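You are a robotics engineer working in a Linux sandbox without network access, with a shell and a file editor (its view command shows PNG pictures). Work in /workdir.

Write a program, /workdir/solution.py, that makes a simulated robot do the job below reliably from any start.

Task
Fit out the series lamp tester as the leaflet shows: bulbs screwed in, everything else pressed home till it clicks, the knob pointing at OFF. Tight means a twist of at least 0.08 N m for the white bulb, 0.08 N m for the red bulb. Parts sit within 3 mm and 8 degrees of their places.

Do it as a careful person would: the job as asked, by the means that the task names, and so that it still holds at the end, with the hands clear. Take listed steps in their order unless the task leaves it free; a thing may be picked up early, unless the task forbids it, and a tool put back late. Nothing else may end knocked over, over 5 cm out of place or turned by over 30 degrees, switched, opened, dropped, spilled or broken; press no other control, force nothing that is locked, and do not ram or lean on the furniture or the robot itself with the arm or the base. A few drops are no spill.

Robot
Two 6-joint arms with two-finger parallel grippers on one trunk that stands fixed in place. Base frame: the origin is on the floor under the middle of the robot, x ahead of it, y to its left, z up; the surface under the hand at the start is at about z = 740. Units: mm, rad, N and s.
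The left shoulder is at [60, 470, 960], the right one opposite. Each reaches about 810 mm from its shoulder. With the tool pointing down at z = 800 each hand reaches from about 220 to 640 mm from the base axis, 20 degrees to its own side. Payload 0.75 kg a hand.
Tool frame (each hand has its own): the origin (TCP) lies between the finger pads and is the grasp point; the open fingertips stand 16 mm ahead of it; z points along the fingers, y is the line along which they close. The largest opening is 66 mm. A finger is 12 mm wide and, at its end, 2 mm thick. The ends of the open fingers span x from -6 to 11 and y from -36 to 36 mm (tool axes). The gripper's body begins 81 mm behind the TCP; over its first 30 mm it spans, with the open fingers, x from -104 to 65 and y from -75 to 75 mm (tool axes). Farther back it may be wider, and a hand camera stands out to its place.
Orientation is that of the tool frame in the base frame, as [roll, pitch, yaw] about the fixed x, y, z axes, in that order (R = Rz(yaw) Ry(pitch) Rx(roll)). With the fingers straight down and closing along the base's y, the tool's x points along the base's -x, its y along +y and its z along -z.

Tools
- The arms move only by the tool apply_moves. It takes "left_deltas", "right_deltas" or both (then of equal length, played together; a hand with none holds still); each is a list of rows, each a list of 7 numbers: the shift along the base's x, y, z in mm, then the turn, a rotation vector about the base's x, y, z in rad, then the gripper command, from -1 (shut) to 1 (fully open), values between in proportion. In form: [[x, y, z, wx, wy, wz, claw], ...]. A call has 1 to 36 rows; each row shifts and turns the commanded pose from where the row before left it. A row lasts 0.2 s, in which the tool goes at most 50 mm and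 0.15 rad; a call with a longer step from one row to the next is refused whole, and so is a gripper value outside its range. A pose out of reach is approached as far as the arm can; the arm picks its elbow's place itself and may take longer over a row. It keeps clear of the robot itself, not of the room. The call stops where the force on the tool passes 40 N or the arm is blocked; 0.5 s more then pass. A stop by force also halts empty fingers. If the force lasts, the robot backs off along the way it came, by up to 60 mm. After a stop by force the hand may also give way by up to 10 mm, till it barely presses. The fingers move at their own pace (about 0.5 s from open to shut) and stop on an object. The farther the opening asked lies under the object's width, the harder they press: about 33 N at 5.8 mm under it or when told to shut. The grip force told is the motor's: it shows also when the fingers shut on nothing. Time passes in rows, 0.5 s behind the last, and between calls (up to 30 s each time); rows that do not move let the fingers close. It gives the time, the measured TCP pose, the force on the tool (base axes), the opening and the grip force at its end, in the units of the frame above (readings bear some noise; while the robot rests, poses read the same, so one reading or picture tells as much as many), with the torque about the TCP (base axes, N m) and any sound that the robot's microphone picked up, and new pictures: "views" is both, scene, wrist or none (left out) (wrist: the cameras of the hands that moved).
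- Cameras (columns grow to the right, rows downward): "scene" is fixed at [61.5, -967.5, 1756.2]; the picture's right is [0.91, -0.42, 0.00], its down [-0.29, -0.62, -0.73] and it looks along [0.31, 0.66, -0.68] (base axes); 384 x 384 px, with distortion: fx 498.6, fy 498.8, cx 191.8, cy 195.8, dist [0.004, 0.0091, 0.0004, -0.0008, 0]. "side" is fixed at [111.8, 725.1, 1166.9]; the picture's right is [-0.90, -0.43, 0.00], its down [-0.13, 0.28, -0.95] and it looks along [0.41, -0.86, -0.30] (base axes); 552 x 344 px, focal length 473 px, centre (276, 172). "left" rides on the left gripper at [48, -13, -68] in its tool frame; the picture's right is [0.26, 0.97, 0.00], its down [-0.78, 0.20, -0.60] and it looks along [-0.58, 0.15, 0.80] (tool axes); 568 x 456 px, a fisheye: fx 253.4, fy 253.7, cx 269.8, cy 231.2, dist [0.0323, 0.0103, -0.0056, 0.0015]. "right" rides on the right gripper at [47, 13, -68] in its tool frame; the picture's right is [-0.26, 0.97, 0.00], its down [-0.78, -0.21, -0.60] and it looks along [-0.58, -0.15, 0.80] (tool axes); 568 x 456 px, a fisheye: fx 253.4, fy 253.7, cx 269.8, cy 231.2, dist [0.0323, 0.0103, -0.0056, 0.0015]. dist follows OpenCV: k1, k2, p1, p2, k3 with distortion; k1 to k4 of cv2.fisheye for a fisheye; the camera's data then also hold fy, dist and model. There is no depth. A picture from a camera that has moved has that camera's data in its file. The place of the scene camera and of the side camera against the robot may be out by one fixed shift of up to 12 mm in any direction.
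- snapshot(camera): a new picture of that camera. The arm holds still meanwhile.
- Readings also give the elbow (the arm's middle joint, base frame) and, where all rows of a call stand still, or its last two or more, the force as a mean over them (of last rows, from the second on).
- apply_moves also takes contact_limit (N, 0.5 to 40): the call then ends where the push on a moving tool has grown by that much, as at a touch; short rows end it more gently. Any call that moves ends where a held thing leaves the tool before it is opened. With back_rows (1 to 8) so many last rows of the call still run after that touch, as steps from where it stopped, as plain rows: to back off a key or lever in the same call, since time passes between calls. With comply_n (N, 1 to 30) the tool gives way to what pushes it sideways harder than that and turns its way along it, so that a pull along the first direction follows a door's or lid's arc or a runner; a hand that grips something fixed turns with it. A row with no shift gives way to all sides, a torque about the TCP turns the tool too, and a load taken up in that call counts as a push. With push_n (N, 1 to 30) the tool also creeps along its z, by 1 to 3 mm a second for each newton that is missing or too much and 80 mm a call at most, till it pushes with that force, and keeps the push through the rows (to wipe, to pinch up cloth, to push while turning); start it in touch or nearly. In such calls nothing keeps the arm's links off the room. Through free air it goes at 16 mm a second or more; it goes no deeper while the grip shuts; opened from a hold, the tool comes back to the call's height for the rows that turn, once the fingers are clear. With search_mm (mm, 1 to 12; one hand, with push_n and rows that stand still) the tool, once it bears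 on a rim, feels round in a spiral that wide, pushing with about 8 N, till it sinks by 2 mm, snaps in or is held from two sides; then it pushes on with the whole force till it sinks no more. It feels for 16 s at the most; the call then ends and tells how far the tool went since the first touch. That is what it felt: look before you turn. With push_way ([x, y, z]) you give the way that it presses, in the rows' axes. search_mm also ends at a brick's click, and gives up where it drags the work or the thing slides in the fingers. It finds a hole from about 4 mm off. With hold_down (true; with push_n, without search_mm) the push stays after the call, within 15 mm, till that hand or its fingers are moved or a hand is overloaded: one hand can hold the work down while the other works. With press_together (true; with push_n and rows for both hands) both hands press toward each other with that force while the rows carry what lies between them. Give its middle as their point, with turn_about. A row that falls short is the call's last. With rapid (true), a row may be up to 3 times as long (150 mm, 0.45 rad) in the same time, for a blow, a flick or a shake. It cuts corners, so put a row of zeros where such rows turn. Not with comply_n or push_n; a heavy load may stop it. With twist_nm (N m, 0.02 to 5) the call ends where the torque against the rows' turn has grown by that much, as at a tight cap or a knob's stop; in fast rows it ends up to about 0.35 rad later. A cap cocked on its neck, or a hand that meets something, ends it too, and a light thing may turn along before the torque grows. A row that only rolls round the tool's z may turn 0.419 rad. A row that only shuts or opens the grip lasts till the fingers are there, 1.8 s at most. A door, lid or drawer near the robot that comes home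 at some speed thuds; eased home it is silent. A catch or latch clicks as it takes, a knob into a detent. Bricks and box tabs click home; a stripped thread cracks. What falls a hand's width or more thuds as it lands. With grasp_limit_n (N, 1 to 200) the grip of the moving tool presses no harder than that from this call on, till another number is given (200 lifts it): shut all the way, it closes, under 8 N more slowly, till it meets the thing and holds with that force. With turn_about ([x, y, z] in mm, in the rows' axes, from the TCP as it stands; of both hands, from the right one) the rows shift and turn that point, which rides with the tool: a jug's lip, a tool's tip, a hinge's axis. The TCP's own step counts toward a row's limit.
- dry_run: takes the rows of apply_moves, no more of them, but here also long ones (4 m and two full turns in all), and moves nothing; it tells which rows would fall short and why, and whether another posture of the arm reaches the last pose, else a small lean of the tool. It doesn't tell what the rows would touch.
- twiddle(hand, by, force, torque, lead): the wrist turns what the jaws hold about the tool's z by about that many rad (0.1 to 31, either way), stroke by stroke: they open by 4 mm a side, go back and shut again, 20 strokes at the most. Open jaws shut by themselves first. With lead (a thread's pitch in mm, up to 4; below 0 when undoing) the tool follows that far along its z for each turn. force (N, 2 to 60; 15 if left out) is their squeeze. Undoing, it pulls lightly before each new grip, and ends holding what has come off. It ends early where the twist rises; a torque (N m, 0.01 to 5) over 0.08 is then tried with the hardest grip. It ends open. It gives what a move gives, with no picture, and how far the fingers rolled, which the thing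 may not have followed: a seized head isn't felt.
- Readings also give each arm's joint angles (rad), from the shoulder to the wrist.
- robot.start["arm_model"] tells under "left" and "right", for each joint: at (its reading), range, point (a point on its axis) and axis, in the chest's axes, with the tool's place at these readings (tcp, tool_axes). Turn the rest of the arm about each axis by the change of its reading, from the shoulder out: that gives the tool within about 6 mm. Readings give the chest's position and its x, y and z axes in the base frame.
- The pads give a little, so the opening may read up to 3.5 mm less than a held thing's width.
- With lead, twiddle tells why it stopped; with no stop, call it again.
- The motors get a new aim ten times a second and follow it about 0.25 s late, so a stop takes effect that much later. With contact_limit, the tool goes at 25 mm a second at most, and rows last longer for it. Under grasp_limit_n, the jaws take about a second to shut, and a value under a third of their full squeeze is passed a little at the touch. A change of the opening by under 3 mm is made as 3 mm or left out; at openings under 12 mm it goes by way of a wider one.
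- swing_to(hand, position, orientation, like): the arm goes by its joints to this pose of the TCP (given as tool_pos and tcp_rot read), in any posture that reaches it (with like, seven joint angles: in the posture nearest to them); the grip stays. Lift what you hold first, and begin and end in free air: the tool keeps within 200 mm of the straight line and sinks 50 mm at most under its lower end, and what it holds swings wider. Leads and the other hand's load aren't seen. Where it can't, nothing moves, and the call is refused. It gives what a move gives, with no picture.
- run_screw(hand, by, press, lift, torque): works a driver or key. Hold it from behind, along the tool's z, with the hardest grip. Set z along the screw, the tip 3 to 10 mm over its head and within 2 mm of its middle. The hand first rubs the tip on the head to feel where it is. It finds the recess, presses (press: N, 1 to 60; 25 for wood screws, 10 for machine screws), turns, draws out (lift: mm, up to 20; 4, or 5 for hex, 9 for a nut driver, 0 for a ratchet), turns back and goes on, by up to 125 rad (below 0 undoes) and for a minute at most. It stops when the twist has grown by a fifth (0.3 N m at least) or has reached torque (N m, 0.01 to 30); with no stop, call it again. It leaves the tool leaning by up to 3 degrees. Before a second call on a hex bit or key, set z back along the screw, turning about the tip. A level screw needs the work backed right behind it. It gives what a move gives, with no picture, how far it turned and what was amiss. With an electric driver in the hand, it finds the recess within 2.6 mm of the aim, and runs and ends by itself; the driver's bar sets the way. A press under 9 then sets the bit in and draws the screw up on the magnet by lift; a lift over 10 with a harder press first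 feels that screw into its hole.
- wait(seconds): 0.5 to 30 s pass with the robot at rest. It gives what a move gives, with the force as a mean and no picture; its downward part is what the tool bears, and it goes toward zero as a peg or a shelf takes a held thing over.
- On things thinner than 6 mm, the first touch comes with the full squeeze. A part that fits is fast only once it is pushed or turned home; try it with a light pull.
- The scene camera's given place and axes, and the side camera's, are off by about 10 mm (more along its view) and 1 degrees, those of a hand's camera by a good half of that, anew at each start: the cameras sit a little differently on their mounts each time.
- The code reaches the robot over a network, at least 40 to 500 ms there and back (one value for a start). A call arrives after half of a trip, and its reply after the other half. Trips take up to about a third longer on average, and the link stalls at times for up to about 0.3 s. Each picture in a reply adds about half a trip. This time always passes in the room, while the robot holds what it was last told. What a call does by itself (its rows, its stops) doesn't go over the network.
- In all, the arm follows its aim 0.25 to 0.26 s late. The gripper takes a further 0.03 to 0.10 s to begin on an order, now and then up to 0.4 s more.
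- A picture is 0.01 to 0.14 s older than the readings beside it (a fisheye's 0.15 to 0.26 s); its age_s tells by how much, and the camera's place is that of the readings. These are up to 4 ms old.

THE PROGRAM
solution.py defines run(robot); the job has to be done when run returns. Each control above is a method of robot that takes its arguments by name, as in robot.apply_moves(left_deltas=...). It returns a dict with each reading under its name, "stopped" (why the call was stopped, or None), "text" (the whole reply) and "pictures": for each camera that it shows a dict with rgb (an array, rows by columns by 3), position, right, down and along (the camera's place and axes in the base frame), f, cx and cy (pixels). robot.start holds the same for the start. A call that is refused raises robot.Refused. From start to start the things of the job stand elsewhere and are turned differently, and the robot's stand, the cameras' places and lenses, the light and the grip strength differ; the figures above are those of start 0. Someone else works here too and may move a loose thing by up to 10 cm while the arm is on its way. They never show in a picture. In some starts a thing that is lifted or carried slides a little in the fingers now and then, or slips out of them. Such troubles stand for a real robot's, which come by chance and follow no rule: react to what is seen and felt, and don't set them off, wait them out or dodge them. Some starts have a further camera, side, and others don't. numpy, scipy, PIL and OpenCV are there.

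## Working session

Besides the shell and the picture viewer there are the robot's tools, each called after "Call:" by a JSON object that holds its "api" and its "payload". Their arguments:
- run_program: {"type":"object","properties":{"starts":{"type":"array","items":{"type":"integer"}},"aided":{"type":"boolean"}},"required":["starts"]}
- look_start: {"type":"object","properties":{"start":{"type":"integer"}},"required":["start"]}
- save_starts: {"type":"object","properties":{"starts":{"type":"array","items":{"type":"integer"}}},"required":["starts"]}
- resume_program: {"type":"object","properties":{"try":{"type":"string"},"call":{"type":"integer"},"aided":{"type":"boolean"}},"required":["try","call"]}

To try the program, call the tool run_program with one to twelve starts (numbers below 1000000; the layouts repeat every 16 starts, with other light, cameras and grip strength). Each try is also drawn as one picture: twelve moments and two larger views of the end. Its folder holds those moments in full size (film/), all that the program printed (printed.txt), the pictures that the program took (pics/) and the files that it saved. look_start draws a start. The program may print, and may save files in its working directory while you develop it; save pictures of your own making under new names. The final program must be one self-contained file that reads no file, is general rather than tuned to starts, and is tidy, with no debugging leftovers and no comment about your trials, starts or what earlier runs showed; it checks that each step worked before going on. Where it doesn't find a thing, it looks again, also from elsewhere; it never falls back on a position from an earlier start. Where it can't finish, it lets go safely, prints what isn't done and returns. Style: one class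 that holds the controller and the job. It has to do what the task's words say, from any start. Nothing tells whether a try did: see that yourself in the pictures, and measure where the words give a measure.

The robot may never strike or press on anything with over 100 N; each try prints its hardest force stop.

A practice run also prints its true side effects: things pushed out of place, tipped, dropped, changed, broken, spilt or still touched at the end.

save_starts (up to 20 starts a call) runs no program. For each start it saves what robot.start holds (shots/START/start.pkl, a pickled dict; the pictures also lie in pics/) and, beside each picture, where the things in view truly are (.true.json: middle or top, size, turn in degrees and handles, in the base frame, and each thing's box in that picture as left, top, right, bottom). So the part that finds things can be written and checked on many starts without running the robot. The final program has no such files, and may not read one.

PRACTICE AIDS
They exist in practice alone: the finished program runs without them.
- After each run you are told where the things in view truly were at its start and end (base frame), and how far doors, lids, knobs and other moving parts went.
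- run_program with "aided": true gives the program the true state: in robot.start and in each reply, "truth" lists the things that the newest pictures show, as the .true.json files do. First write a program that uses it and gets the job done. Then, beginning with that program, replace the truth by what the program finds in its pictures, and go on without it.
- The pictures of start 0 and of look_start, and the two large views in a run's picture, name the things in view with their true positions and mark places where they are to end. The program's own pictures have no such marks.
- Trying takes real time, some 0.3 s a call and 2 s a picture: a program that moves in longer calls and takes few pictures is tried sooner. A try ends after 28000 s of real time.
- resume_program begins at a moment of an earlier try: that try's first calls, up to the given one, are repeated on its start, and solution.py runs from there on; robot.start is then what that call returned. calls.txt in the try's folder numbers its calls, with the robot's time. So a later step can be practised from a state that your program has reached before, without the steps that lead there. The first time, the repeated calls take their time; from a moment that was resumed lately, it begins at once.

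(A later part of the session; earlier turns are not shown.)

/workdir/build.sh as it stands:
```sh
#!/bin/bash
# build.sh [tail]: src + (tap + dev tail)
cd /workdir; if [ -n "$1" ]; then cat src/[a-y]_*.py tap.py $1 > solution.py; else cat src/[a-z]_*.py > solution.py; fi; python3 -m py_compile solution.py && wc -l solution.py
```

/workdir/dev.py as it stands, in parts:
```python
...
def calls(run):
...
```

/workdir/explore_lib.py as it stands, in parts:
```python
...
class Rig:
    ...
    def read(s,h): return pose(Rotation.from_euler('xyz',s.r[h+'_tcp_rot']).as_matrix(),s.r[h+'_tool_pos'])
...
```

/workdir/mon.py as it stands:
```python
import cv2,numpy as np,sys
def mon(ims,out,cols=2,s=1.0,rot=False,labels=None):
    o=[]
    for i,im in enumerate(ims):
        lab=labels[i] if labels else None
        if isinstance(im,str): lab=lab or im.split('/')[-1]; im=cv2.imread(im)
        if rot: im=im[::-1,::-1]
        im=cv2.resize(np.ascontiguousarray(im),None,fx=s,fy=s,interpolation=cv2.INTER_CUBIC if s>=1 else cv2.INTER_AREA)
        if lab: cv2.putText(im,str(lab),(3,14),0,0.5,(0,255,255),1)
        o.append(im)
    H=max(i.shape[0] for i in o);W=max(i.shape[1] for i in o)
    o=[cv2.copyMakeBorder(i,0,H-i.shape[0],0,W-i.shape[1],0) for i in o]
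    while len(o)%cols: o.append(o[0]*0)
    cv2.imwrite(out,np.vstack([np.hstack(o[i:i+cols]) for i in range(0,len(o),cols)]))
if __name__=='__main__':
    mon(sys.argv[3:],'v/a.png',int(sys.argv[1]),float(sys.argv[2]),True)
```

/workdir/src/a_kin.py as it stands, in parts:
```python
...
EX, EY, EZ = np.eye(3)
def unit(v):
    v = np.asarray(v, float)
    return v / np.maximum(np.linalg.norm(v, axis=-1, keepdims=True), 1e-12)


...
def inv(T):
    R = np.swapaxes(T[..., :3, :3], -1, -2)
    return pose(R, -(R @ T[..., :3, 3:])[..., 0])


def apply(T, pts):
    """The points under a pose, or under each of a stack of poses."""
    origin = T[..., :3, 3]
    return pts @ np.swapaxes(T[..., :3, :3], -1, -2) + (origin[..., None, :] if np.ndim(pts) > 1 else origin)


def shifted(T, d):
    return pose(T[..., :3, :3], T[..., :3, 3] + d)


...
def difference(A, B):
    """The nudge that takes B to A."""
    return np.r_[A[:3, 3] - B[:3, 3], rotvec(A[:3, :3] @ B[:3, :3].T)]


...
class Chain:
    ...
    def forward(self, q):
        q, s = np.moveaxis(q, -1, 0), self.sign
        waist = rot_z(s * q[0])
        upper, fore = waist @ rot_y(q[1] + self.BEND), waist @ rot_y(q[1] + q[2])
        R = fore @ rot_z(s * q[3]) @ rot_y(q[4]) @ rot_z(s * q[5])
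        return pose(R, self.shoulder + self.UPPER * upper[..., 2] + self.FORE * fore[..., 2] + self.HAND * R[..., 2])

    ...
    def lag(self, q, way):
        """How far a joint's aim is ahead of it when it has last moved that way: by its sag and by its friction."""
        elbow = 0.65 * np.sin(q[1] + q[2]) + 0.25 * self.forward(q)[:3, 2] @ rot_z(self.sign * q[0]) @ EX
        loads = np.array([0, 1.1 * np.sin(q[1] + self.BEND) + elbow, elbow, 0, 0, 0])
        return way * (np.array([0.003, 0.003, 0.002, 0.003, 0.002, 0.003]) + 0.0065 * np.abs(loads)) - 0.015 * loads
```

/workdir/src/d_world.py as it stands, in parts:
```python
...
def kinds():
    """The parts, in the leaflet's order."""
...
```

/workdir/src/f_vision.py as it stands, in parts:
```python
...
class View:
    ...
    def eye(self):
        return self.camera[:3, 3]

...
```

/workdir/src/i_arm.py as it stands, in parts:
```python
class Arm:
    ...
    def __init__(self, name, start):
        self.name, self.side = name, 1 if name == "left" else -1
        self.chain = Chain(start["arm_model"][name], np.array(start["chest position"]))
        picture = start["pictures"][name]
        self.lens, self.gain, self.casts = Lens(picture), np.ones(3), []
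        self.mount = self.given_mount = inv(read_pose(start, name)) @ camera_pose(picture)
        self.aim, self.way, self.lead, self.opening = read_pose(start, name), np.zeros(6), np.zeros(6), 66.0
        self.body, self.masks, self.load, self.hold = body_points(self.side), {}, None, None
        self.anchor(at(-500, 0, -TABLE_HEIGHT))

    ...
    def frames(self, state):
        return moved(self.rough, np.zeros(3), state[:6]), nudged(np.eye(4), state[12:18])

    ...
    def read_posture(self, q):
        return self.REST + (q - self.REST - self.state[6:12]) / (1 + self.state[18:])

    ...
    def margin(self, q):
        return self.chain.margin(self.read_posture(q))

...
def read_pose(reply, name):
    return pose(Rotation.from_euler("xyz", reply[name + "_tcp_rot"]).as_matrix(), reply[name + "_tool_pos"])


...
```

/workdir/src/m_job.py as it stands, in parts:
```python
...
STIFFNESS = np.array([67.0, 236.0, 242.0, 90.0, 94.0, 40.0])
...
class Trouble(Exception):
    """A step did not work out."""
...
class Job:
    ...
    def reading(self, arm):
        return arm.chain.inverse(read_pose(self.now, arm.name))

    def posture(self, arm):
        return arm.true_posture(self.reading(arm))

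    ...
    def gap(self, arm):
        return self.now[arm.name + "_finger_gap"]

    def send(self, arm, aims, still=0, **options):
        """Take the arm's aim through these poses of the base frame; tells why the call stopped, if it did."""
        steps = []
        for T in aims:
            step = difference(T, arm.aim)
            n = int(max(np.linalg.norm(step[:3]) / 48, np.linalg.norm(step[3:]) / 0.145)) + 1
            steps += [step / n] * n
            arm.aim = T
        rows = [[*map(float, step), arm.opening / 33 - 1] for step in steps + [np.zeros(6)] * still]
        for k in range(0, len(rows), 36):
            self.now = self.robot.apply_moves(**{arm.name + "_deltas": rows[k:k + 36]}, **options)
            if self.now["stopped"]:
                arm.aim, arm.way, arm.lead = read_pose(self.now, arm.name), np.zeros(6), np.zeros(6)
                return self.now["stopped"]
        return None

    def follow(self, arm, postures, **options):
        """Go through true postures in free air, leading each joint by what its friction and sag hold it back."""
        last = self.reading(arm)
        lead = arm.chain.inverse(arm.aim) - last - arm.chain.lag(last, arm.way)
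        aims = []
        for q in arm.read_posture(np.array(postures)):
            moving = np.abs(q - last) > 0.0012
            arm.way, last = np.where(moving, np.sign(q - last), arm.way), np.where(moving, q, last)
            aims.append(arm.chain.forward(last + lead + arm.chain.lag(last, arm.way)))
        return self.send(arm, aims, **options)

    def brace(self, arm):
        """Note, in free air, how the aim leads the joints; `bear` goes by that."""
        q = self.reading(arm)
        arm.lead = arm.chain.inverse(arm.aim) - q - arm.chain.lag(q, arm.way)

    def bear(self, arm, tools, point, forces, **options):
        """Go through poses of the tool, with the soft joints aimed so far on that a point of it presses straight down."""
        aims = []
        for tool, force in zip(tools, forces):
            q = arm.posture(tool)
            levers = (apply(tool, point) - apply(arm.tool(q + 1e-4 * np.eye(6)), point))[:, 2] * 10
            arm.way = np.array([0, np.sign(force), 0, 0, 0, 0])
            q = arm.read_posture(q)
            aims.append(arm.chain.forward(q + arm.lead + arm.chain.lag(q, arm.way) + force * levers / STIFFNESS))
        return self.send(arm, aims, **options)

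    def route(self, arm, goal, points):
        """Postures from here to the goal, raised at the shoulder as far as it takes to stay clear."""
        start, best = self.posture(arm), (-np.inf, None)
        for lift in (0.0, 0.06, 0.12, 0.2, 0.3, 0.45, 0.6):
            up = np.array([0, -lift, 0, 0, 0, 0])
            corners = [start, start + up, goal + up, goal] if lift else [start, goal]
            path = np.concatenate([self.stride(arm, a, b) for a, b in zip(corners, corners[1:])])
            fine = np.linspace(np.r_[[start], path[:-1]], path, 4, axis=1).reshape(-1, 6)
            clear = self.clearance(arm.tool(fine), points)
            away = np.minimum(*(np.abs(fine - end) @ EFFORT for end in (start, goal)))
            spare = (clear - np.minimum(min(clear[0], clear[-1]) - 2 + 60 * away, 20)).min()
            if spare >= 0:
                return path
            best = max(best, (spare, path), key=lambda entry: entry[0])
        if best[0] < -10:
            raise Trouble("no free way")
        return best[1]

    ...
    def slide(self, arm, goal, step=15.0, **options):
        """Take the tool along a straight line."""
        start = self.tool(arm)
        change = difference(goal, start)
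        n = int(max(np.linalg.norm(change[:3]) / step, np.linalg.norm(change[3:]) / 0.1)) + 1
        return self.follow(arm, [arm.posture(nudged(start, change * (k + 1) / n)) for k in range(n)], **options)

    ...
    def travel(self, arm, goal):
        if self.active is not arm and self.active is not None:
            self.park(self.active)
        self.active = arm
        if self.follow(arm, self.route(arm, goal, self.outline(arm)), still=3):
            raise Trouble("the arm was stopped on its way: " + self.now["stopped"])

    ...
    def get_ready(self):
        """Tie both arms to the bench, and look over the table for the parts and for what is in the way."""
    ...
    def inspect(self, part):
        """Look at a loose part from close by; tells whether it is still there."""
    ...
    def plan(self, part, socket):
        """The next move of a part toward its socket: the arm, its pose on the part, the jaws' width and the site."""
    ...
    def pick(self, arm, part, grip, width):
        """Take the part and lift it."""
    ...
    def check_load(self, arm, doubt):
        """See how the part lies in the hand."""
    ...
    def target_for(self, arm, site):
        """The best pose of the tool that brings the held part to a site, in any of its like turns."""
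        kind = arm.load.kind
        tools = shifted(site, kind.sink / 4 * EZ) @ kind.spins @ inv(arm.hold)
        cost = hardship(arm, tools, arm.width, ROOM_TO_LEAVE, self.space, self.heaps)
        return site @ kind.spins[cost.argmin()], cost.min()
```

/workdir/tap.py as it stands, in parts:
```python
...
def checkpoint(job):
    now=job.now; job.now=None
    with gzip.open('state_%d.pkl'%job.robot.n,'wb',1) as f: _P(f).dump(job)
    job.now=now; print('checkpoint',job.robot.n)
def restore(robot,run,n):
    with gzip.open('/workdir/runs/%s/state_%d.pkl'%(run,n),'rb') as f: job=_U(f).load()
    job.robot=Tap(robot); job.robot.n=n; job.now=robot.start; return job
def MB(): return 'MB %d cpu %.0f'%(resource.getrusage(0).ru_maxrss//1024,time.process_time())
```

```bash
cd /workdir; python3 - <<'E'
s=open('src/m_job.py').read()
a=s.index('            if self.now["stopped"]:\n                arm.aim'); b=s.index('    def route(')
s=s[:a]+'''            if self.now["stopped"]:
                arm.aim, arm.way = read_pose(self.now, arm.name), np.zeros(6)
                return self.now["stopped"]
        return None

    def brace(self, arm):
        """Reckon the aim from where the arm has come to rest in free air."""
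        q = self.reading(arm)
        arm.aim = arm.chain.forward(q + arm.chain.lag(q, arm.way))
        return q

    def follow(self, arm, postures, **options):
        """Go through true postures in free air, leading each joint by what its friction and sag hold it back."""
        if arm.margin(postures[-1]) < -0.12:
            raise Trouble("out of reach")
        last, aims = self.brace(arm), []
        for q in arm.read_posture(np.array(postures)):
            moving = np.abs(q - last) > 0.0012
            arm.way, last = np.where(moving, np.sign(q - last), arm.way), np.where(moving, q, last)
            aims.append(arm.chain.forward(last + arm.chain.lag(last, arm.way)))
        return self.send(arm, aims, **options)

    def bear(self, arm, tools, point, forces, extra=None, **options):
        """Go through poses of the tool, with the soft joints aimed so far on that a point of it presses straight down."""
        aims = []
        for k, (tool, force) in enumerate(zip(tools, forces)):
            q = arm.posture(tool)
            levers = (apply(tool, point) - apply(arm.tool(q + 1e-4 * np.eye(6)), point))[:, 2] * 10
            arm.way = np.array([0, np.sign(force), 0, 0, 0, 0])
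            q = arm.read_posture(q) + (0 if extra is None else extra[k])
            aims.append(arm.chain.forward(q + arm.chain.lag(q, arm.way) + force * levers / STIFFNESS))
        return self.send(arm, aims, **options)

'''+s[b:]
open('src/m_job.py','w').write(s)
s=open('src/i_arm.py').read()
s=s.replace("self.aim, self.way, self.lead, self.opening = read_pose(start, name), np.zeros(6), np.zeros(6), 66.0","self.aim, self.way, self.opening = read_pose(start, name), np.zeros(6), 66.0")
open('src/i_arm.py','w').write(s)
E
cat > explib.py <<'E'
def show(job,arm,tag,site=None):
    r=job.now; h=arm.name; s=''
    if site is not None:
        T=job.tool(arm)@arm.hold; f=np.array([0,0,arm.load.kind.foot]); s='foot %s rot %s'%((apply(T,f)-apply(site,f)).round(1),np.degrees(difference(T,site)[3:]).round(1))
    print(tag,'#%d t%.0f'%(job.robot.n,r['time_s']),s,'F',np.round(r.get(h+'_mean force',r[h+'_contact_force']),1),'gap',job.gap(arm),(r['stopped'] or '')[:60],r.get('heard',''))
E
cat >> tap.py < explib.py; rm explib.py
cat > exp9.py <<'E'
def run(robot):
    job=restore(robot,'012_start0',69); rng=np.random.default_rng(0)
    name,k='link',2
    kind=job.kinds[name]; print('==',name)
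    part=[p for p in job.parts if p.kind is kind and abs(p.middle[0]-38)<10][0]; print(job.inspect(part))
    arm,grip,width,site=job.plan(part,kind.sockets[k]); print(arm.name,width,grip[:3,2:].T,site is None)
    if site is not None: return
    job.pick(arm,part,grip,width); site,c=job.target_for(arm,kind.sockets[k]); print(c)
    if not np.isfinite(c): return
    tool=lambda h,d=(0,0):shifted(site,(*d,kind.sink+h))@inv(arm.hold)
    job.travel(arm,arm.posture(tool(25))); job.check_load(arm,1); foot=apply(arm.hold,np.array([0,0,kind.foot])); print('q',job.posture(arm))
    job.slide(arm,tool(5),still=3); job.check_load(arm,1); show(job,arm,'above',site); checkpoint(job)
    rad=unit((site[:3,3]-apply(arm.frames(arm.state)[0],arm.chain.shoulder))[:2]); tan=np.array([-rad[1],rad[0]])
    for d in [(0,0),(1.5,0),(0,1.5),(-1.5,0),(0,-1.5)]:
      d=np.array(d)
      for var in ('builtin','spiral','wrist','taps'):
        job.slide(arm,tool(3,d),still=2); job.brace(arm)
        job.bear(arm,[tool(1,d),tool(-1,d),tool(-3,d)],foot,[.01,.01,1],still=2); show(job,arm,'%s %s touch'%(d,var),site)
        t=(np.arange(34)+1)/34
        if var=='builtin': job.send(arm,[],still=3,push_n=8,push_way=[0,0,-1],search_mm=4)
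        if var=='spiral': job.bear(arm,[tool(-3,d+(2+5*u)*(np.cos(12*np.pi*u)*rad*.8+np.sin(12*np.pi*u)*tan*1.3)) for u in t[:-2]]+[tool(-3,d)]*2,foot,[1]*34,still=2)
        if var=='wrist':
            q=arm.posture(tool(-3,d)); J=((apply(arm.tool(q+1e-4*np.eye(6)),foot)-apply(tool(-3,d),foot))*1e4)[:,:2]; W=np.array([.3,0,0,1,1,0]); P=(W[:,None]**2*J)@np.linalg.inv(J.T@(W[:,None]**2*J))
            job.bear(arm,[tool(-3,d)]*34,foot,[1]*34,extra=[P@((2+3*u)*(np.cos(16*np.pi*u)*rad+np.sin(16*np.pi*u)*tan*1.6))*(u<.95) for u in t],still=2)
        if var=='taps':
            T=[];F=[]
            for i in range(8):
                e=d+(1+.25*i)*(np.cos(2.4*i)*rad+np.sin(2.4*i)*tan*1.8); T+=[tool(0,e),tool(0,e),tool(-3,e),tool(-3,e)]; F+=[-.01,-.01,2,2]
            job.bear(arm,T,foot,F,still=2)
        show(job,arm,'      ->',site)
        here=job.tool(arm); job.bear(arm,[here,shifted(here,5*EZ),shifted(here,12*EZ),shifted(here,20*EZ),shifted(here,28*EZ)],foot,[0,-.01,-.01,-.01,-.01],still=2); show(job,arm,'      up',site)
        if (job.tool(arm)@arm.hold)[2,3]-site[2,3]<kind.sink+2: job.slide(arm,shifted(job.tool(arm),25*EZ),still=2); show(job,arm,'      up again',site)
      job.slide(arm,tool(5),still=3); job.check_load(arm,1)
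    print(MB())
E
./build.sh exp9.py
```

```text
1749 solution.py
```

Call:
{"api": "resume_program", "payload": {"try": "012_start0", "call": 69, "aided": true}}

```text
start 0: the program ran to its end; ended at 450 s after 108 calls; force stops 0; side effects: wd link2 is still touched; picture: runs/014_start0/film.png
truly, at the start (base frame, mm): white bulb middle [590.0, 219.0, 769.0], turned 25.0 degrees; red bulb middle [674.0, 241.0, 768.0], turned 176.0 degrees; china fuse carrier middle [670.0, -437.0, 757.0], turned -90.0 degrees; china fuse carrier middle [630.0, -365.0, 768.0], turned -90.0 degrees; yellow test capacitor middle [476.0, 186.0, 762.0], turned -76.0 degrees; blue test capacitor middle [415.0, 66.0, 760.0], turned 128.0 degrees; green test capacitor middle [389.0, 131.0, 757.0], turned 4.0 degrees; black shorting link middle [625.0, -310.0, 768.0], turned 12.0 degrees; black shorting link middle [444.0, -431.0, 753.0], turned -1.0 degrees; black shorting link middle [598.0, -407.0, 755.0], turned 175.0 degrees; regulator knob middle [501.0, -359.0, 758.0], turned -144.0 degrees; orange neon lens middle [526.0, -438.0, 748.0], turned 96.0 degrees; series lamp tester middle [560.0, -65.0, 782.0], turned -90.0 degrees; tester job board middle [560.0, -65.0, 753.0], turned -90.0 degrees
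truly, at the end (base frame, mm): white bulb middle [590.0, 219.0, 769.0], turned 25.0 degrees; red bulb middle [674.0, 241.0, 768.0], turned 176.0 degrees; china fuse carrier middle [670.0, -438.0, 757.0], turned -90.0 degrees; china fuse carrier middle [630.0, -365.0, 768.0], turned -90.0 degrees; yellow test capacitor middle [476.0, 185.0, 762.0], turned -76.0 degrees; blue test capacitor middle [414.0, 66.0, 759.0], turned 126.0 degrees; green test capacitor middle [389.0, 131.0, 757.0], turned 4.0 degrees; black shorting link middle [625.0, -310.0, 768.0], turned 12.0 degrees; black shorting link middle [444.0, -431.0, 750.0], turned -2.0 degrees; black shorting link middle [475.0, -110.0, 826.0], turned 91.0 degrees; regulator knob middle [501.0, -359.0, 758.0], turned -144.0 degrees; orange neon lens middle [526.0, -438.0, 748.0], turned 96.0 degrees; series lamp tester middle [557.0, -68.0, 782.0], turned -89.0 degrees; tester job board middle [560.0, -65.0, 753.0], turned -90.0 degrees; tester leaflet middle [836.0, 9.0, 873.0], turned -91.0 degrees
.9 -0.4] F [-2.6 -3.6  6.9] gap 32.0  
      -> #144 t356 foot [-0.6  3.4  1.5] rot [ 0.3 -1.7  0.7] F [-1.2 -1.5  8.3] gap 32.0 stopped in row 3 (right hand): it sank and bears again, or i 
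      up #145 t358 foot [ 3.   9.2 39.9] rot [ 1.9 -2.5  0.5] F [ 1.9  2.8 -4.3] gap 32.0  
[-1.5  0. ] spiral touch #147 t361 foot [-2.1 -0.7 15.5] rot [-0.2 -0.6  0.2] F [-3.5 -3.7  8. ] gap 32.0  
      -> #148 t368 foot [-7.9  0.5  3.6] rot [-0.6  0.5  0.9] F [-4.6 -2.4  0.8] gap 32.0  
      up #149 t370 foot [-7.9  1.9 32.7] rot [-0.4  0.3  1.4] F [ 1.1  2.6 -4. ] gap 32.0  
[-1.5  0. ] wrist touch #151 t374 foot [-0.7 -0.3 15.4] rot [ 0.2 -0.8 -0.4] F [-2.7 -3.2  7.8] gap 32.0  
      -> #152 t381 foot [-4.5  2.5  7.9] rot [0.2 0.3 0.2] F [-0.3  0.4  0.7] gap 32.0  
      up #153 t383 foot [-3.6  4.3 36.7] rot [1.2 0.2 0.1] F [ 1.5  2.7 -4. ] gap 32.0  
[-1.5  0. ] taps touch #155 t386 foot [-1.3  1.2 15.4] rot [ 0.2 -0.6 -0.1] F [-3.  -3.6  6.6] gap 32.0  
      -> #156 t394 foot [-3.4  2.7 10.3] rot [-0.1  0.1  0.8] F [-1.5  1.3  2.6] gap 32.0  
      up #157 t396 foot [-2.4  5.  39.2] rot [ 0.7 -0.4  0.8] F [ 1.7  2.8 -4.1] gap 32.0  
in hand [-0.07 -0.02  0.07 -0.    0.   -0.  ] 0.31 0.35
[ 0.  -1.5] builtin touch #161 t400 foot [ 1.  -1.2 15.5] rot [ 0.2 -1.1  0.1] F [-2.6 -3.   7.6] gap 32.0  
      -> #162 t408 foot [-1.  -4.5  3.4] rot [ 1.4 -1.9  0.3] F [-0.7 -0.6  8.6] gap 32.0 stopped in row 3 (right hand): it sank and bears again, or i 
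      up #163 t410 foot [ 1.7  0.9 41.7] rot [ 3.  -2.8  0.2] F [ 1.8  2.8 -3.8] gap 32.0  
[ 0.  -1.5] spiral touch #165 t413 foot [ 0.4 -3.3 14.2] rot [-0.4 -0.6 -0.3] F [-7.  -6.7  9.6] gap 32.0  
      -> #166 t421 foot [ 0.8 -4.3  7.9] rot [-0.4  0.3 -0.2] F [-2.3 -3.1  2.6] gap 32.0  
      up #167 t423 foot [ 2.3 -1.4 37.4] rot [ 0.  -0.1 -0.1] F [ 1.4  2.6 -3.9] gap 32.0  
[ 0.  -1.5] wrist touch #169 t426 foot [ 0.4 -4.6  8.5] rot [-0.5  0.5 -0.6] F [-0.6 -2.2  2.7] gap 32.0  
      -> #170 t434 foot [ 0.4 -4.4  7.7] rot [ 0.   0.5 -0.9] F [ 1.4 -0.4  0.4] gap 32.0  
      up #171 t436 foot [ 1.9 -3.2 37.3] rot [ 0.9  0.3 -1.3] F [ 1.7  2.9 -4.1] gap 32.0  
[ 0.  -1.5] taps touch #173 t439 foot [ 0.1 -4.4  9.8] rot [-0.2  0.2 -0.3] F [-0.2 -2.8  3.8] gap 32.0  
      -> #174 t446 foot [ 0.2 -4.7  9.1] rot [-0.4  0.5  0.1] F [ 0.1 -0.2  2.4] gap 32.0  
      up #175 t448 foot [ 1.8 -3.  38. ] rot [ 0.3  0.  -0.2] F [ 2.1  2.5 -3.9] gap 32.0  
in hand [-0.04 -0.2   0.22 -0.    0.03  0.  ] 0.3 0.36
MB 184 cpu 2
```

```bash
cd /workdir; cat $(ls -dt runs/* | head -1)/printed.txt | cut -c1-160 | head -40
```

```text
== link
True
right 33 [[-1.   0.  -0. ]
 [14.  -0.   0.5]] True
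before the grip [-0.28  0.19  0.03 -0.   -0.    0.01] 0.54
at the grip [-0.5   0.06  0.08] 0.001957541577743102
gap 32.0 33
in hand [-1.41  0.53  0.24  0.01  0.02  0.  ] 0.54 0.36
0.15384740005514547
in hand [ 0.02 -0.12  0.32 -0.   -0.01 -0.  ] 0.29 0.43
q [ 1.06  0.84  1.79 -2.05  1.35  2.69]
in hand [-0.1  -0.04  0.2  -0.   -0.01 -0.  ] 0.32 0.41
above #85 t158 foot [ 1.3 -1.8 19.6] rot [-0.5 -0.7 -0. ] F [-1.2 -2.6  2.5] gap 32.0  
checkpoint 85
[0 0] builtin touch #87 t161 foot [-0.1  0.7 14.1] rot [-0.1 -0.4  0.2] F [-1.  -1.5  4.8] gap 32.0  
      -> #88 t177 foot [ 0.9 -0.1  3. ] rot [ 1.4 -3.4  0.5] F [-0.3 -1.   9.2] gap 32.0 stopped in row 3 (right hand): it sank and bears again, or i 
      up #89 t179 foot [ 3.3  5.7 41. ] rot [ 3.5 -3.6  0.6] F [ 1.5  3.  -4.1] gap 32.0  
[0 0] spiral touch #91 t182 foot [ 0.4 -1.  13.3] rot [-0.5 -0.6  0. ] F [ 0.2 -1.5  6. ] gap 32.0  
      -> #92 t190 foot [ 0.1 -0.8  6.1] rot [-0.6 -0.1  0.3] F [2.6 1.6 0.7] gap 32.0  
      up #93 t192 foot [ 1.  -0.1 33.4] rot [-0.4 -0.3  0.1] F [ 1.5  2.4 -3.6] gap 32.0  
[0 0] wrist touch #95 t195 foot [ 0.1 -0.8  9.7] rot [-0.3 -0.1  0.1] F [ 0.4 -1.   2.4] gap 32.0  
      -> #96 t202 foot [-0.  -0.5  6.3] rot [ 0.2  0.3 -0.4] F [ 0.5 -0.1  0.7] gap 32.0  
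      up #97 t204 foot [ 1.1  1.1 34.2] rot [ 0.9 -0.1 -0.6] F [ 1.7  2.4 -3.9] gap 32.0  
[0 0] taps touch #99 t207 foot [-0.1 -0.4 10. ] rot [-0.  -0.1  0.2] F [ 0.1 -1.4  2.4] gap 32.0  
      -> #100 t215 foot [ 0.2 -0.9  9.9] rot [ 0.2 -0.1  0.7] F [0.4 1.1 1.3] gap 32.0  
      up #101 t217 foot [ 0.9  1.8 38. ] rot [ 0.9 -0.5  1. ] F [ 1.5  2.7 -3.8] gap 32.0  
in hand [-0.06 -0.16  0.23 -0.    0.01 -0.  ] 0.31 0.41
[1.5 0. ] builtin touch #105 t221 foot [ 0.2 -1.1  8. ] rot [-0.4  0.3  0.1] F [-0.8 -2.6  1.9] gap 32.0  
      -> #106 t239 foot [ 1.3 -0.8  2. ] rot [ 1.7 -2.8 -1.6] F [-0.6 -0.6  9.4] gap 32.0  
      up #107 t241 foot [ 0.3 -2.5  1.4] rot [ 2.1 -3.2 -2.6] F [ 6.4 10.8 -9. ] gap 32.0  
      up again #108 t242 foot [  7.7 -20.7  27.4] rot [ 2.2 -3.2 -5.6] F [ 1.7  3.2 -4.1] gap 32.0  
[1.5 0. ] spiral touch #110 t245 foot [ 1.8 -1.4 15.5] rot [-0.3 -0.3 -0.2] F [-2.9 -3.4  7.1] gap 32.0  
      -> #111 t253 foot [-4.1  2.2  5.7] rot [-0.4  0.5  0.7] F [-1.6 -1.4  0.5] gap 32.0  
      up #112 t255 foot [-2.5  4.  36.1] rot [0.2 0.1 0.3] F [ 1.9  2.8 -4. ] gap 32.0  
[1.5 0. ] wrist touch #114 t258 foot [ 0.6  2.3 13.9] rot [-0.2 -0.4  0.6] F [-0.8 -1.1  5.5] gap 32.0  
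      -> #115 t266 foot [-1.3  3.3  7.3] rot [0.2 0.7 0.4] F [ 0.6  1.9 -0. ] gap 32.0  
      up #116 t268 foot [ 0.   4.8 36.1] rot [0.8 0.2 0.2] F [ 1.5  2.6 -3.7] gap 32.0  
[1.5 0. ] taps touch #118 t271 foot [ 2.2  0.9 13.9] rot [ 0.1 -0.4 -0.1] F [-0.8 -1.3  5.7] gap 32.0  
      -> #119 t278 foot [ 1.8  1.9 10.9] rot [0.2 0.1 0.5] F [0.7 1.9 2.2] gap 32.0  
      up #120 t280 foot [ 3.3  4.3 39.3] rot [ 0.8 -0.2  0.4] F [ 1.6  2.6 -4. ] gap 32.0  
```

```bash
cd /workdir; cat runs/014_start0/printed.txt | cut -c1-130 | sed -n 41,58p; python3 - <<'E'
from dev import *
C=[c for c in calls('014_start0') if c[0]!='note']
for i,(n,kw,o) in enumerate(C):
    if o.get('pictures') and o.get('truth'):
        print(i+69,[(t['name'][:8],t['centre'],t['yaw'],t['tilt']) for t in o['truth'] if t['name'] in('series lamp tester',) or 'link' in t['name'] and t['centre'][2]>790])
ims=[o['pictures']['right']['rgb'][...,::-1] for n,kw,o in C[1:] if o.get('pictures')]
cv2.imwrite('v/a.png',np.hstack([cv2.resize(im[60:360,150:450],None,fx=2,fy=2,interpolation=cv2.INTER_CUBIC) for im in (ims[-6],ims[-1])]))
E
```

```text
in hand [-0.   -0.05  0.55 -0.01  0.01  0.01] 0.31 0.26
[0.  1.5] builtin touch #124 t285 foot [ 0.9  2.4 13.9] rot [ 0.2 -0.2 -0.1] F [-0.2 -0.8  4.6] gap 32.0  
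      -> #125 t303 foot [4.7 8.7 1.5] rot [ 1.6 -1.8  1.5] F [0.5 0.3 9.2] gap 32.0  
      up #126 t305 foot [2.3 7.4 4. ] rot [ 2.4 -2.1  2.5] F [ 2.   2.2 -4.3] gap 32.0  
      up again #127 t306 foot [ 1.5  6.7 27.8] rot [ 2.1 -2.1  2.8] F [ 1.7  2.6 -4.1] gap 32.0  
[0.  1.5] spiral touch #129 t309 foot [-2.2  3.1 10.9] rot [-0.6  0.1  0.4] F [-2.  -1.9  3. ] gap 32.0  
      -> #130 t317 foot [-3.8  2.6  4.8] rot [-0.6  0.4  0.6] F [-1.5 -1.5  0.3] gap 32.0  
      up #131 t319 foot [-2.6  5.3 34. ] rot [-0.3  0.2  0.8] F [ 1.6  2.4 -4. ] gap 32.0  
[0.  1.5] wrist touch #133 t322 foot [-1.8  3.1  9.7] rot [-0.   0.3  0.3] F [-1.6 -0.9  2.4] gap 32.0  
      -> #134 t330 foot [-3.   2.8  7. ] rot [ 0.2  0.4 -0.2] F [-0.5  0.7  0.2] gap 32.0  
      up #135 t332 foot [-1.7  3.6 35.7] rot [ 0.7  0.1 -0.6] F [ 1.7  2.4 -3.9] gap 32.0  
[0.  1.5] taps touch #137 t335 foot [ 0.5  2.7 13.6] rot [-0.1 -0.5  0.4] F [-0.6 -1.1  4.9] gap 32.0  
      -> #138 t342 foot [ 1.2  2.1 13.9] rot [-0.  -0.3  0.7] F [-0.1  0.8  4.2] gap 32.0  
      up #139 t344 foot [ 3.   5.  42.8] rot [ 0.6 -0.8  0.6] F [ 1.5  2.8 -3.8] gap 32.0  
in hand [-0.26 -0.07  0.05 -0.    0.01 -0.  ] 0.33 0.38
[-1.5  0. ] builtin touch #143 t349 foot [-1.3 -0.9 15.5] rot [-0.2 -0.9 -0.4] F [-2.6 -3.6  6.9] gap 32.0  
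      -> #144 t356 foot [-0.6  3.4  1.5] rot [ 0.3 -1.7  0.7] F [-1.2 -1.5  8.3] gap 32.0 stopped in row 3 (right hand): it sank a
      up #145 t358 foot [ 3.   9.2 39.9] rot [ 1.9 -2.5  0.5] F [ 1.9  2.8 -4.3] gap 32.0  
71 [('series l', [560.0, -65.0, 782.0], -90.0, 0)]
73 [('series l', [560.0, -65.0, 782.0], -90.0, 0)]
75 [('series l', [560.0, -65.0, 782.0], -90.0, 0)]
80 [('black sh', [597.0, -406.0, 798.0], 175.0, 90), ('series l', [560.0, -65.0, 782.0], -90.0, 0)]
83 [('black sh', [480.0, -110.0, 849.0], 89.0, 2), ('series l', [560.0, -65.0, 782.0], -90.0, 0)]
85 [('black sh', [479.0, -111.0, 828.0], 89.0, 2), ('series l', [560.0, -65.0, 782.0], -90.0, 0)]
103 [('black sh', [478.0, -112.0, 827.0], 90.0, 1), ('series l', [560.0, -65.0, 782.0], -90.0, 0)]
122 [('black sh', [478.0, -112.0, 827.0], 92.0, 3), ('series l', [557.0, -68.0, 782.0], -89.0, 0)]
141 [('black sh', [477.0, -113.0, 826.0], 91.0, 2), ('series l', [557.0, -68.0, 782.0], -89.0, 0)]
159 [('black sh', [476.0, -112.0, 826.0], 90.0, 2), ('series l', [557.0, -68.0, 782.0], -89.0, 0)]
177 [('black sh', [475.0, -110.0, 826.0], 91.0, 5), ('series l', [557.0, -68.0, 782.0], -89.0, 0)]
```

View /workdir/v/a.png

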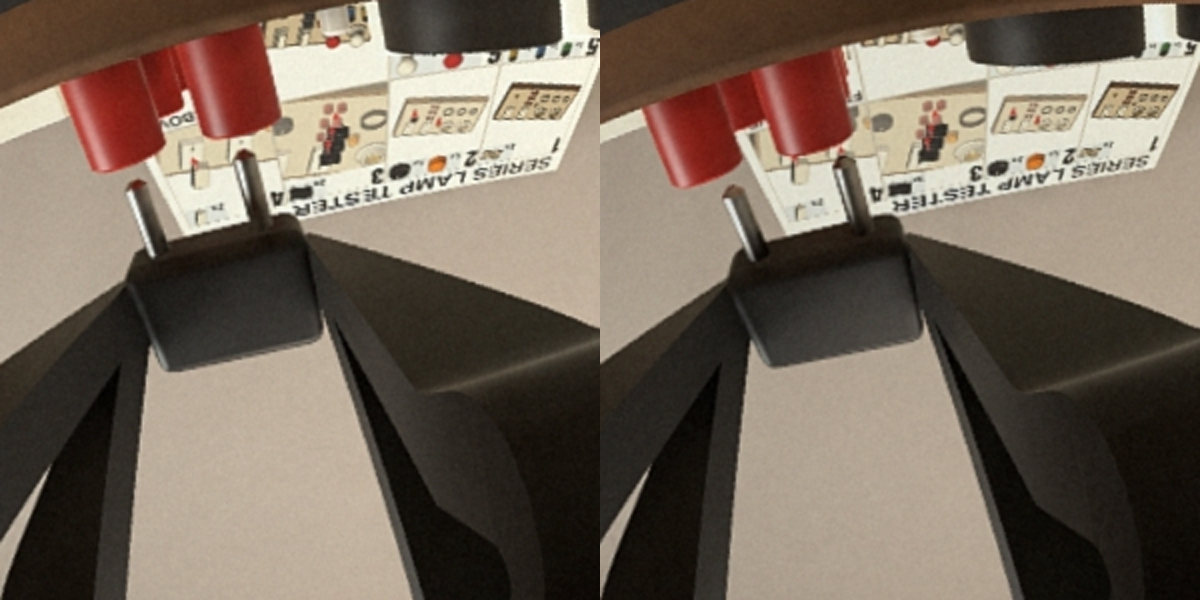

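```bash
cd /workdir
cat src/g_find.py
```

```text
# ---------------------------------------------------------------- finding the parts

GROUND = (TABLE, MAT, BOARD, WOOD)


def floor_height(x, y):
    """The height of the table, the job board or the tester's plate."""
    return np.where((np.abs(x) < 105) & (np.abs(y) < 165), PLATE, BOARD_TOP * ((np.abs(x) < 125) & (np.abs(y) < 360)))


class Part:
    """A part where it was last seen or left; `socket` is its place once it is fitted."""

    def __init__(self, kind, T):
        self.kind, self.socket = kind, None
        self.put(T)

    def put(self, T):
        self.pose, self.middle, self.thing, self.patches = T, T[:3, 3], (self.kind.solid, T), None


class Clues:
    """For a view at half its size: which pixels show a paint that the bench and the table don't account for."""

    def __init__(self, view, bench):
        self.view, self.tone = view, tones(view.image[::2, ::2] / np.float32(64))
        down = -view.rays(view.lens.pixels[::2, ::2])[..., 2]
        self.footprint = np.float32((2 * (view.eye[2] - 20) / view.lens.f[0] / np.maximum(down, 0.05)) ** 2)
        self.blind, self.maps = view.hidden[::2, ::2] | (down < 0.2), {}
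        depth, _, _, paint = view.cast([(bench, np.eye(4))], view.lens.pixels[::4, ::4].reshape(-1, 2))
        size = view.hidden[::4, ::4].shape
        self.depth, paint = np.float32(depth.reshape(size).clip(0, 5000)), paint.reshape(size).repeat(2, 0).repeat(2, 1)
        self.ground = np.max([density(self.tone, p) for p in GROUND], 0)
        plain = np.uint8(((self.ground > 1.5) | (paint >= 0)) & ~self.blind)
        patches = cv2.connectedComponents(cv2.morphologyEx(plain, cv2.MORPH_OPEN, np.ones((3, 3), np.uint8)))[1]
        near_bench = np.bincount(patches.ravel(), paint.ravel() >= 0) > 20
        self.plain = np.float32(np.where(patches > 0, (near_bench | (np.bincount(patches.ravel()) > 2500))[patches], -1))
        for p in set(np.unique(paint)) - {-1, *GROUND}:
            near = cv2.dilate(np.uint8(paint == p), np.ones((5, 5), np.uint8)) > 0
            self.ground[near] = np.maximum(self.ground[near], 2 * density(self.tone[near], p))

    def of(self, paint):
        """From -1, against the paint, to 1; patches too large for a part count little."""
        if paint not in self.maps:
            own = density(self.tone, paint)
            values = np.float32((own - self.ground - 0.1) / (own + self.ground + 0.1) * ~self.blind)
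            patches = cv2.connectedComponents(cv2.erode(np.uint8(values > 0), np.ones((3, 3), np.uint8)))[1]
            large = np.bincount(patches.ravel(), self.footprint.ravel()) > 4500
            large = cv2.dilate(np.uint8(large[patches] & (patches > 0)), np.ones((5, 5), np.uint8)) > 0
            self.maps[paint] = np.minimum(values, np.where(large, np.float32(0.3), np.float32(1)))
        return self.maps[paint]

    def shows(self, P, slack):
        uv = self.view.project(P)
        return self.view.sees(uv) & (sample(self.depth, uv / 4) > np.linalg.norm(P - self.view.eye, axis=-1) - slack)

    def explain(self, part):
        """Take the pixels of a known part out of the search."""
        hull = cv2.convexHull(np.int32(self.view.project(apply(part.pose, part.kind.skin)) / 2 + 0.5))
        self.blind = cv2.fillConvexPoly(np.uint8(self.blind), hull, 1) > 0
        for values in self.maps.values():
            values[self.blind] = 0


def spots(clues, kind, area, count):
    """The places in an area (x and y ranges) where the views agree on a patch of the kind's paint and size."""
    cell = 4.0
    x, y = np.meshgrid(np.arange(*area[0], cell), np.arange(*area[1], cell), indexing="ij")
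    radius, thin = kind.size / cell, -kind.solid.pieces[0].distance(np.zeros(3))
    layers = np.stack([np.stack([x, y, floor_height(x, y) + thin + lift], -1) for lift in (0, 13, 28)]).astype(np.float32)
    total, weight = np.zeros((2,) + layers.shape[:3], np.float32)
    for clue in clues:
        w = clue.shows(layers, 8) * (250 / np.linalg.norm(layers - clue.view.eye, axis=-1)) ** 2
        total += w * sample(clue.of(kind.paint), clue.view.project(layers) / 2)
        weight += w
    votes = np.maximum(total / (weight + 0.3) + 0.5, 0)
    score = ndimage.gaussian_filter(votes, (0, 0.3 * radius, 0.3 * radius)) - ndimage.gaussian_filter(votes, (0, 1.1 * radius, 1.1 * radius))
    best = score.max(0)
    i, j = np.nonzero((best == ndimage.maximum_filter(best, int(1.3 * radius) | 1)) & (best > 0.12))
    order = np.argsort(-best[i, j])[:count]
    return layers[score.argmax(0)[i, j], i, j][order].astype(float)


def witnesses(clues, point, count):
    """The few views that show a point best, from ways that differ."""
    clues = [clue for clue in clues if clue.shows(point + 8 * np.r_[np.eye(3), -np.eye(3)], 25).sum() >= 5]
    chosen = []
    while clues and len(chosen) < count:
        def cost(clue):
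            way = clue.view.eye - point
            apart = min([angle_between(way, other.view.eye - point) for other in chosen] + [0.6])
            return np.linalg.norm(way) / (0.4 + apart)
        chosen.append(min(clues, key=cost))
        clues.remove(chosen[-1])
    return chosen


class Silhouettes:
    """The patches of a kind's paints about a spot, cut from several views for a pinhole camera that faces the spot."""

    HALF = 80

    def __init__(self, clues, kind, spot):
        self.kind, self.cuts = kind, []
        a, b = np.meshgrid(*[np.arange(-self.HALF, self.HALF + 1.0)] * 2)
        for clue in clues:
            facing = pose(frame(spot - clue.view.eye, EX), clue.view.eye)
            f = np.linalg.norm(spot - clue.view.eye)
            uv = clue.view.project(apply(facing, np.stack([a, b, np.full_like(a, f)], -1))) / 2
            matrix = np.array([[f, 0, self.HALF], [0, f, self.HALF], [0, 0, 1]]) @ inv(facing)[:3]
            self.cuts.append((clue.view.eye, np.float32(matrix), {paint: sample(clue.of(paint), uv) for paint in set(kind.dot_paints)}))

    def cover(self, poses):
        """For each pose: the share of the part's silhouettes that shows its paints, less the share that doesn't."""
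        kind, poses, total = self.kind, np.float32(poses), 0
        for eye, matrix, maps in self.cuts:
            way = np.einsum("ni,nij->nj", np.float32(unit(eye - poses[:, :3, 3])), poses[:, :3, :3])
            rows = (matrix @ poses).transpose(1, 0, 2).reshape(-1, 4)
            for paint, values in maps.items():
                own = kind.dot_paints == paint
                u, v, w = (rows @ kind.dots[own].T).reshape(3, len(poses), -1)
                facing = np.maximum(way @ kind.normals[own].T, 0)
                total = total + (cv2.remap(values, u / w, v / w, cv2.INTER_LINEAR) * facing).sum(1)
        return 4 * total / len(self.cuts) / len(kind.dots)

    def search(self, spot, space):
        """For each side that the part may have uppermost: the pose about the spot that covers the patches best."""
        random, sides = np.random.default_rng(1), len(self.kind.rests)
        turns = Rotation.from_rotvec(random.normal(size=(sides * 200, 3)) * 0.2).as_matrix().reshape(sides, 200, 3, 3)
        turns = turns @ rot_z(around(200)) @ self.kind.rests[:, None]
        poses = pose(turns, spot + random.normal(size=(sides, 200, 3)) * 2 - turns @ self.kind.dots[:, :3].mean(0))
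        for count, spread in zip(np.geomspace(12, 1.1, 14).astype(int), np.geomspace(1.0, 0.1, 14)):
            flat = poses.reshape(-1, 4, 4)
            scores = (self.cover(flat) - unrest(self.kind, flat, space)).reshape(poses.shape[:-2])
            if poses.ndim == 5:
                poses, scores = np.take_along_axis(poses, scores.argmax(2)[..., None, None, None], 2)[:, :, 0], scores.max(2)
            best = np.take_along_axis(poses, np.argsort(-scores, 1)[:, :count, None, None], 1)[:, :, None]
            steps = random.normal(size=(sides, count, 60 // count + 5, 6)) * spread
            steps[..., 0, :], steps[..., 1::3, :3], steps[..., 2::3, 3:] = 0, 0, 0
            turns = Rotation.from_rotvec(0.25 * steps[..., 3:].reshape(-1, 3)).as_matrix().reshape(sides, count, -1, 3, 3)
            poses = pose(turns @ best[..., :3, :3], best[..., :3, 3] + 3.5 * steps[..., :3])
        order = np.argsort(-scores.max(1))
        return best[order, 0, 0], scores.max(1)[order]


def unrest(kind, poses, space):
    """How unlikely these poses are for a part at rest: sunk into something, afloat or askew."""
    gap = space.clearance(poses, kind.dots[::2, :3])
    x, y, z = np.abs(poses[:, 2, :3]).T
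    level = np.maximum(z, np.hypot(x, y) if kind.round else np.maximum(x, y))
    return 0.04 * np.maximum(-gap - 1.5, 0) + 0.02 * np.clip(gap - 2.5, 0, 5) + 0.15 * np.arccos(np.minimum(level, 1))


def fine_pose(views, kind, T, others, reaches=(6, 4, 3), prior=weights(5, 0.2)):
    """Lay the part's outline on the edges in the views; also gives the share of it that was found."""
    guess = T
    for reach in reaches:
        edges = [view.edges([(kind.solid, T)] + others, reach, 2.0) for view in views]
        x, _, found = align(edges, T[:3, 3], prior, difference(guess, T), np.geomspace(reach / 2.5, max(reach / 8, 0.6), 6))
        T = nudged(T, x)
    return T, found


def resemblance(views, kind, poses, others):
    """For each pose: how well the part, drawn there, accounts for the pixels that it would cover, from -1 to 1."""
    total, area = np.zeros((2, len(poses)))
    a, b = combinations(*[np.linspace(-kind.size, kind.size, 50)] * 2)
    for view in views:
        middle = poses[0, :3, 3]
        uv = view.project(middle + np.c_[a, b, 0 * a] @ frame(middle - view.eye, EX).T)
        uv = uv[view.sees(uv)]
        tone = tones(view.colours(uv))
        behind, _, _, paint = view.cast(others, uv)
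        ground = np.max([density(tone, p) for p in GROUND] + [density(tone, paint) * (paint >= 0)], 0) + 0.1
        for k, T in enumerate(poses):
            depth, _, _, paint = view.cast([(kind.solid, T)], uv)
            on = (depth < behind + 3) & (paint >= 0)
            own = density(tone[on], paint[on])
            total[k] += ((own - ground[on]) / (own + ground[on])).sum()
            area[k] += on.sum()
    return total / (area.mean() + 20)


def marking(views, kind, poses):
    """For each pose: by how much the part's mark shows where it then would."""
    light, dark, least = kind.mark
    total = np.zeros(len(poses))
    for view in views:
        facing = (poses[:, :3, 2] * unit(view.eye - poses[:, :3, 3])).sum(1) * np.sign(light[0, 2])
        uv = [view.project(apply(poses, points)) for points in (light, dark)]
        seen = view.sees(uv[0]).all(1) & view.sees(uv[1]).all(1)
        a, b = (np.median(tones(view.colours(points))[..., 2], 1) for points in uv)
        total += seen * np.maximum(facing - 0.15, 0) * (a - b - least)
    return total


def true_twin(views, kind, T, others):
    """The pose turned the way round that the part lies."""
    poses = T @ kind.twins
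    return poses[(marking(views, kind, poses) if kind.mark else resemblance(views, kind, poses, others)).argmax()]


def size_up(clues, kind, spot, others, space):
    """The pose of a part of this kind near a spot, and how sure it is that there is one."""
    clues = witnesses(clues, spot, 4)
    if len(clues) < 2:
        return None, 0.0
    views = [clue.view for clue in clues]
    poses, scores = Silhouettes(clues, kind, spot).search(spot, space)
    guesses = [(T, True) for T in poses[scores > max(0.1, scores[0] - 0.15)][:4]]
    best = None, 0.0
    for T, loose in guesses + [(T, False) for T in kind.holders if np.linalg.norm(T[:2, 3] - spot[:2]) < 20]:
        T, _ = fine_pose(views, kind, T, others, (5,))
        T, found = fine_pose(views, kind, true_twin(views, kind, T, others), others, (4, 3))
        sure = found * (resemblance(views, kind, T[None], others) - loose * unrest(kind, T[None], space))[0]
        sure *= max(0, *(sample(clue.of(kind.paint), clue.view.project(apply(T, kind.dots[:, :3] / 2)) / 2).max() for clue in clues))
        best = max(best, (T, max(sure, 0)), key=lambda entry: entry[1])
    return best


def find_parts(clues, wanted, area, others, space):
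    """The parts of the `wanted` kinds (a list, with repeats) that the views show in an area."""
    parts, names = [], [kind.name for kind in wanted]
    for paint in (GREEN, BLUE, YELLOW, RED, ORANGE, CHINA, BAKELITE):
        sightings = []
        for kind in {kind.name: kind for kind in wanted if kind.paint == paint}.values():
            for spot in spots(clues, kind, area, 6 + 2 * names.count(kind.name)):
                sightings.append((*size_up(clues, kind, spot, others, space), kind))
        for T, sure, kind in sorted(sightings, key=lambda entry: -entry[1]):
            apart = all(part.kind.solid.distance(apply(inv(part.pose), apply(T, kind.skin))).min() > -4 for part in parts) if sure else False
            if sure > 0.04 and apart and kind.name in names:
                names.remove(kind.name)
                parts.append(Part(kind, T))
                for clue in clues:
                    clue.explain(parts[-1])
    return parts
```

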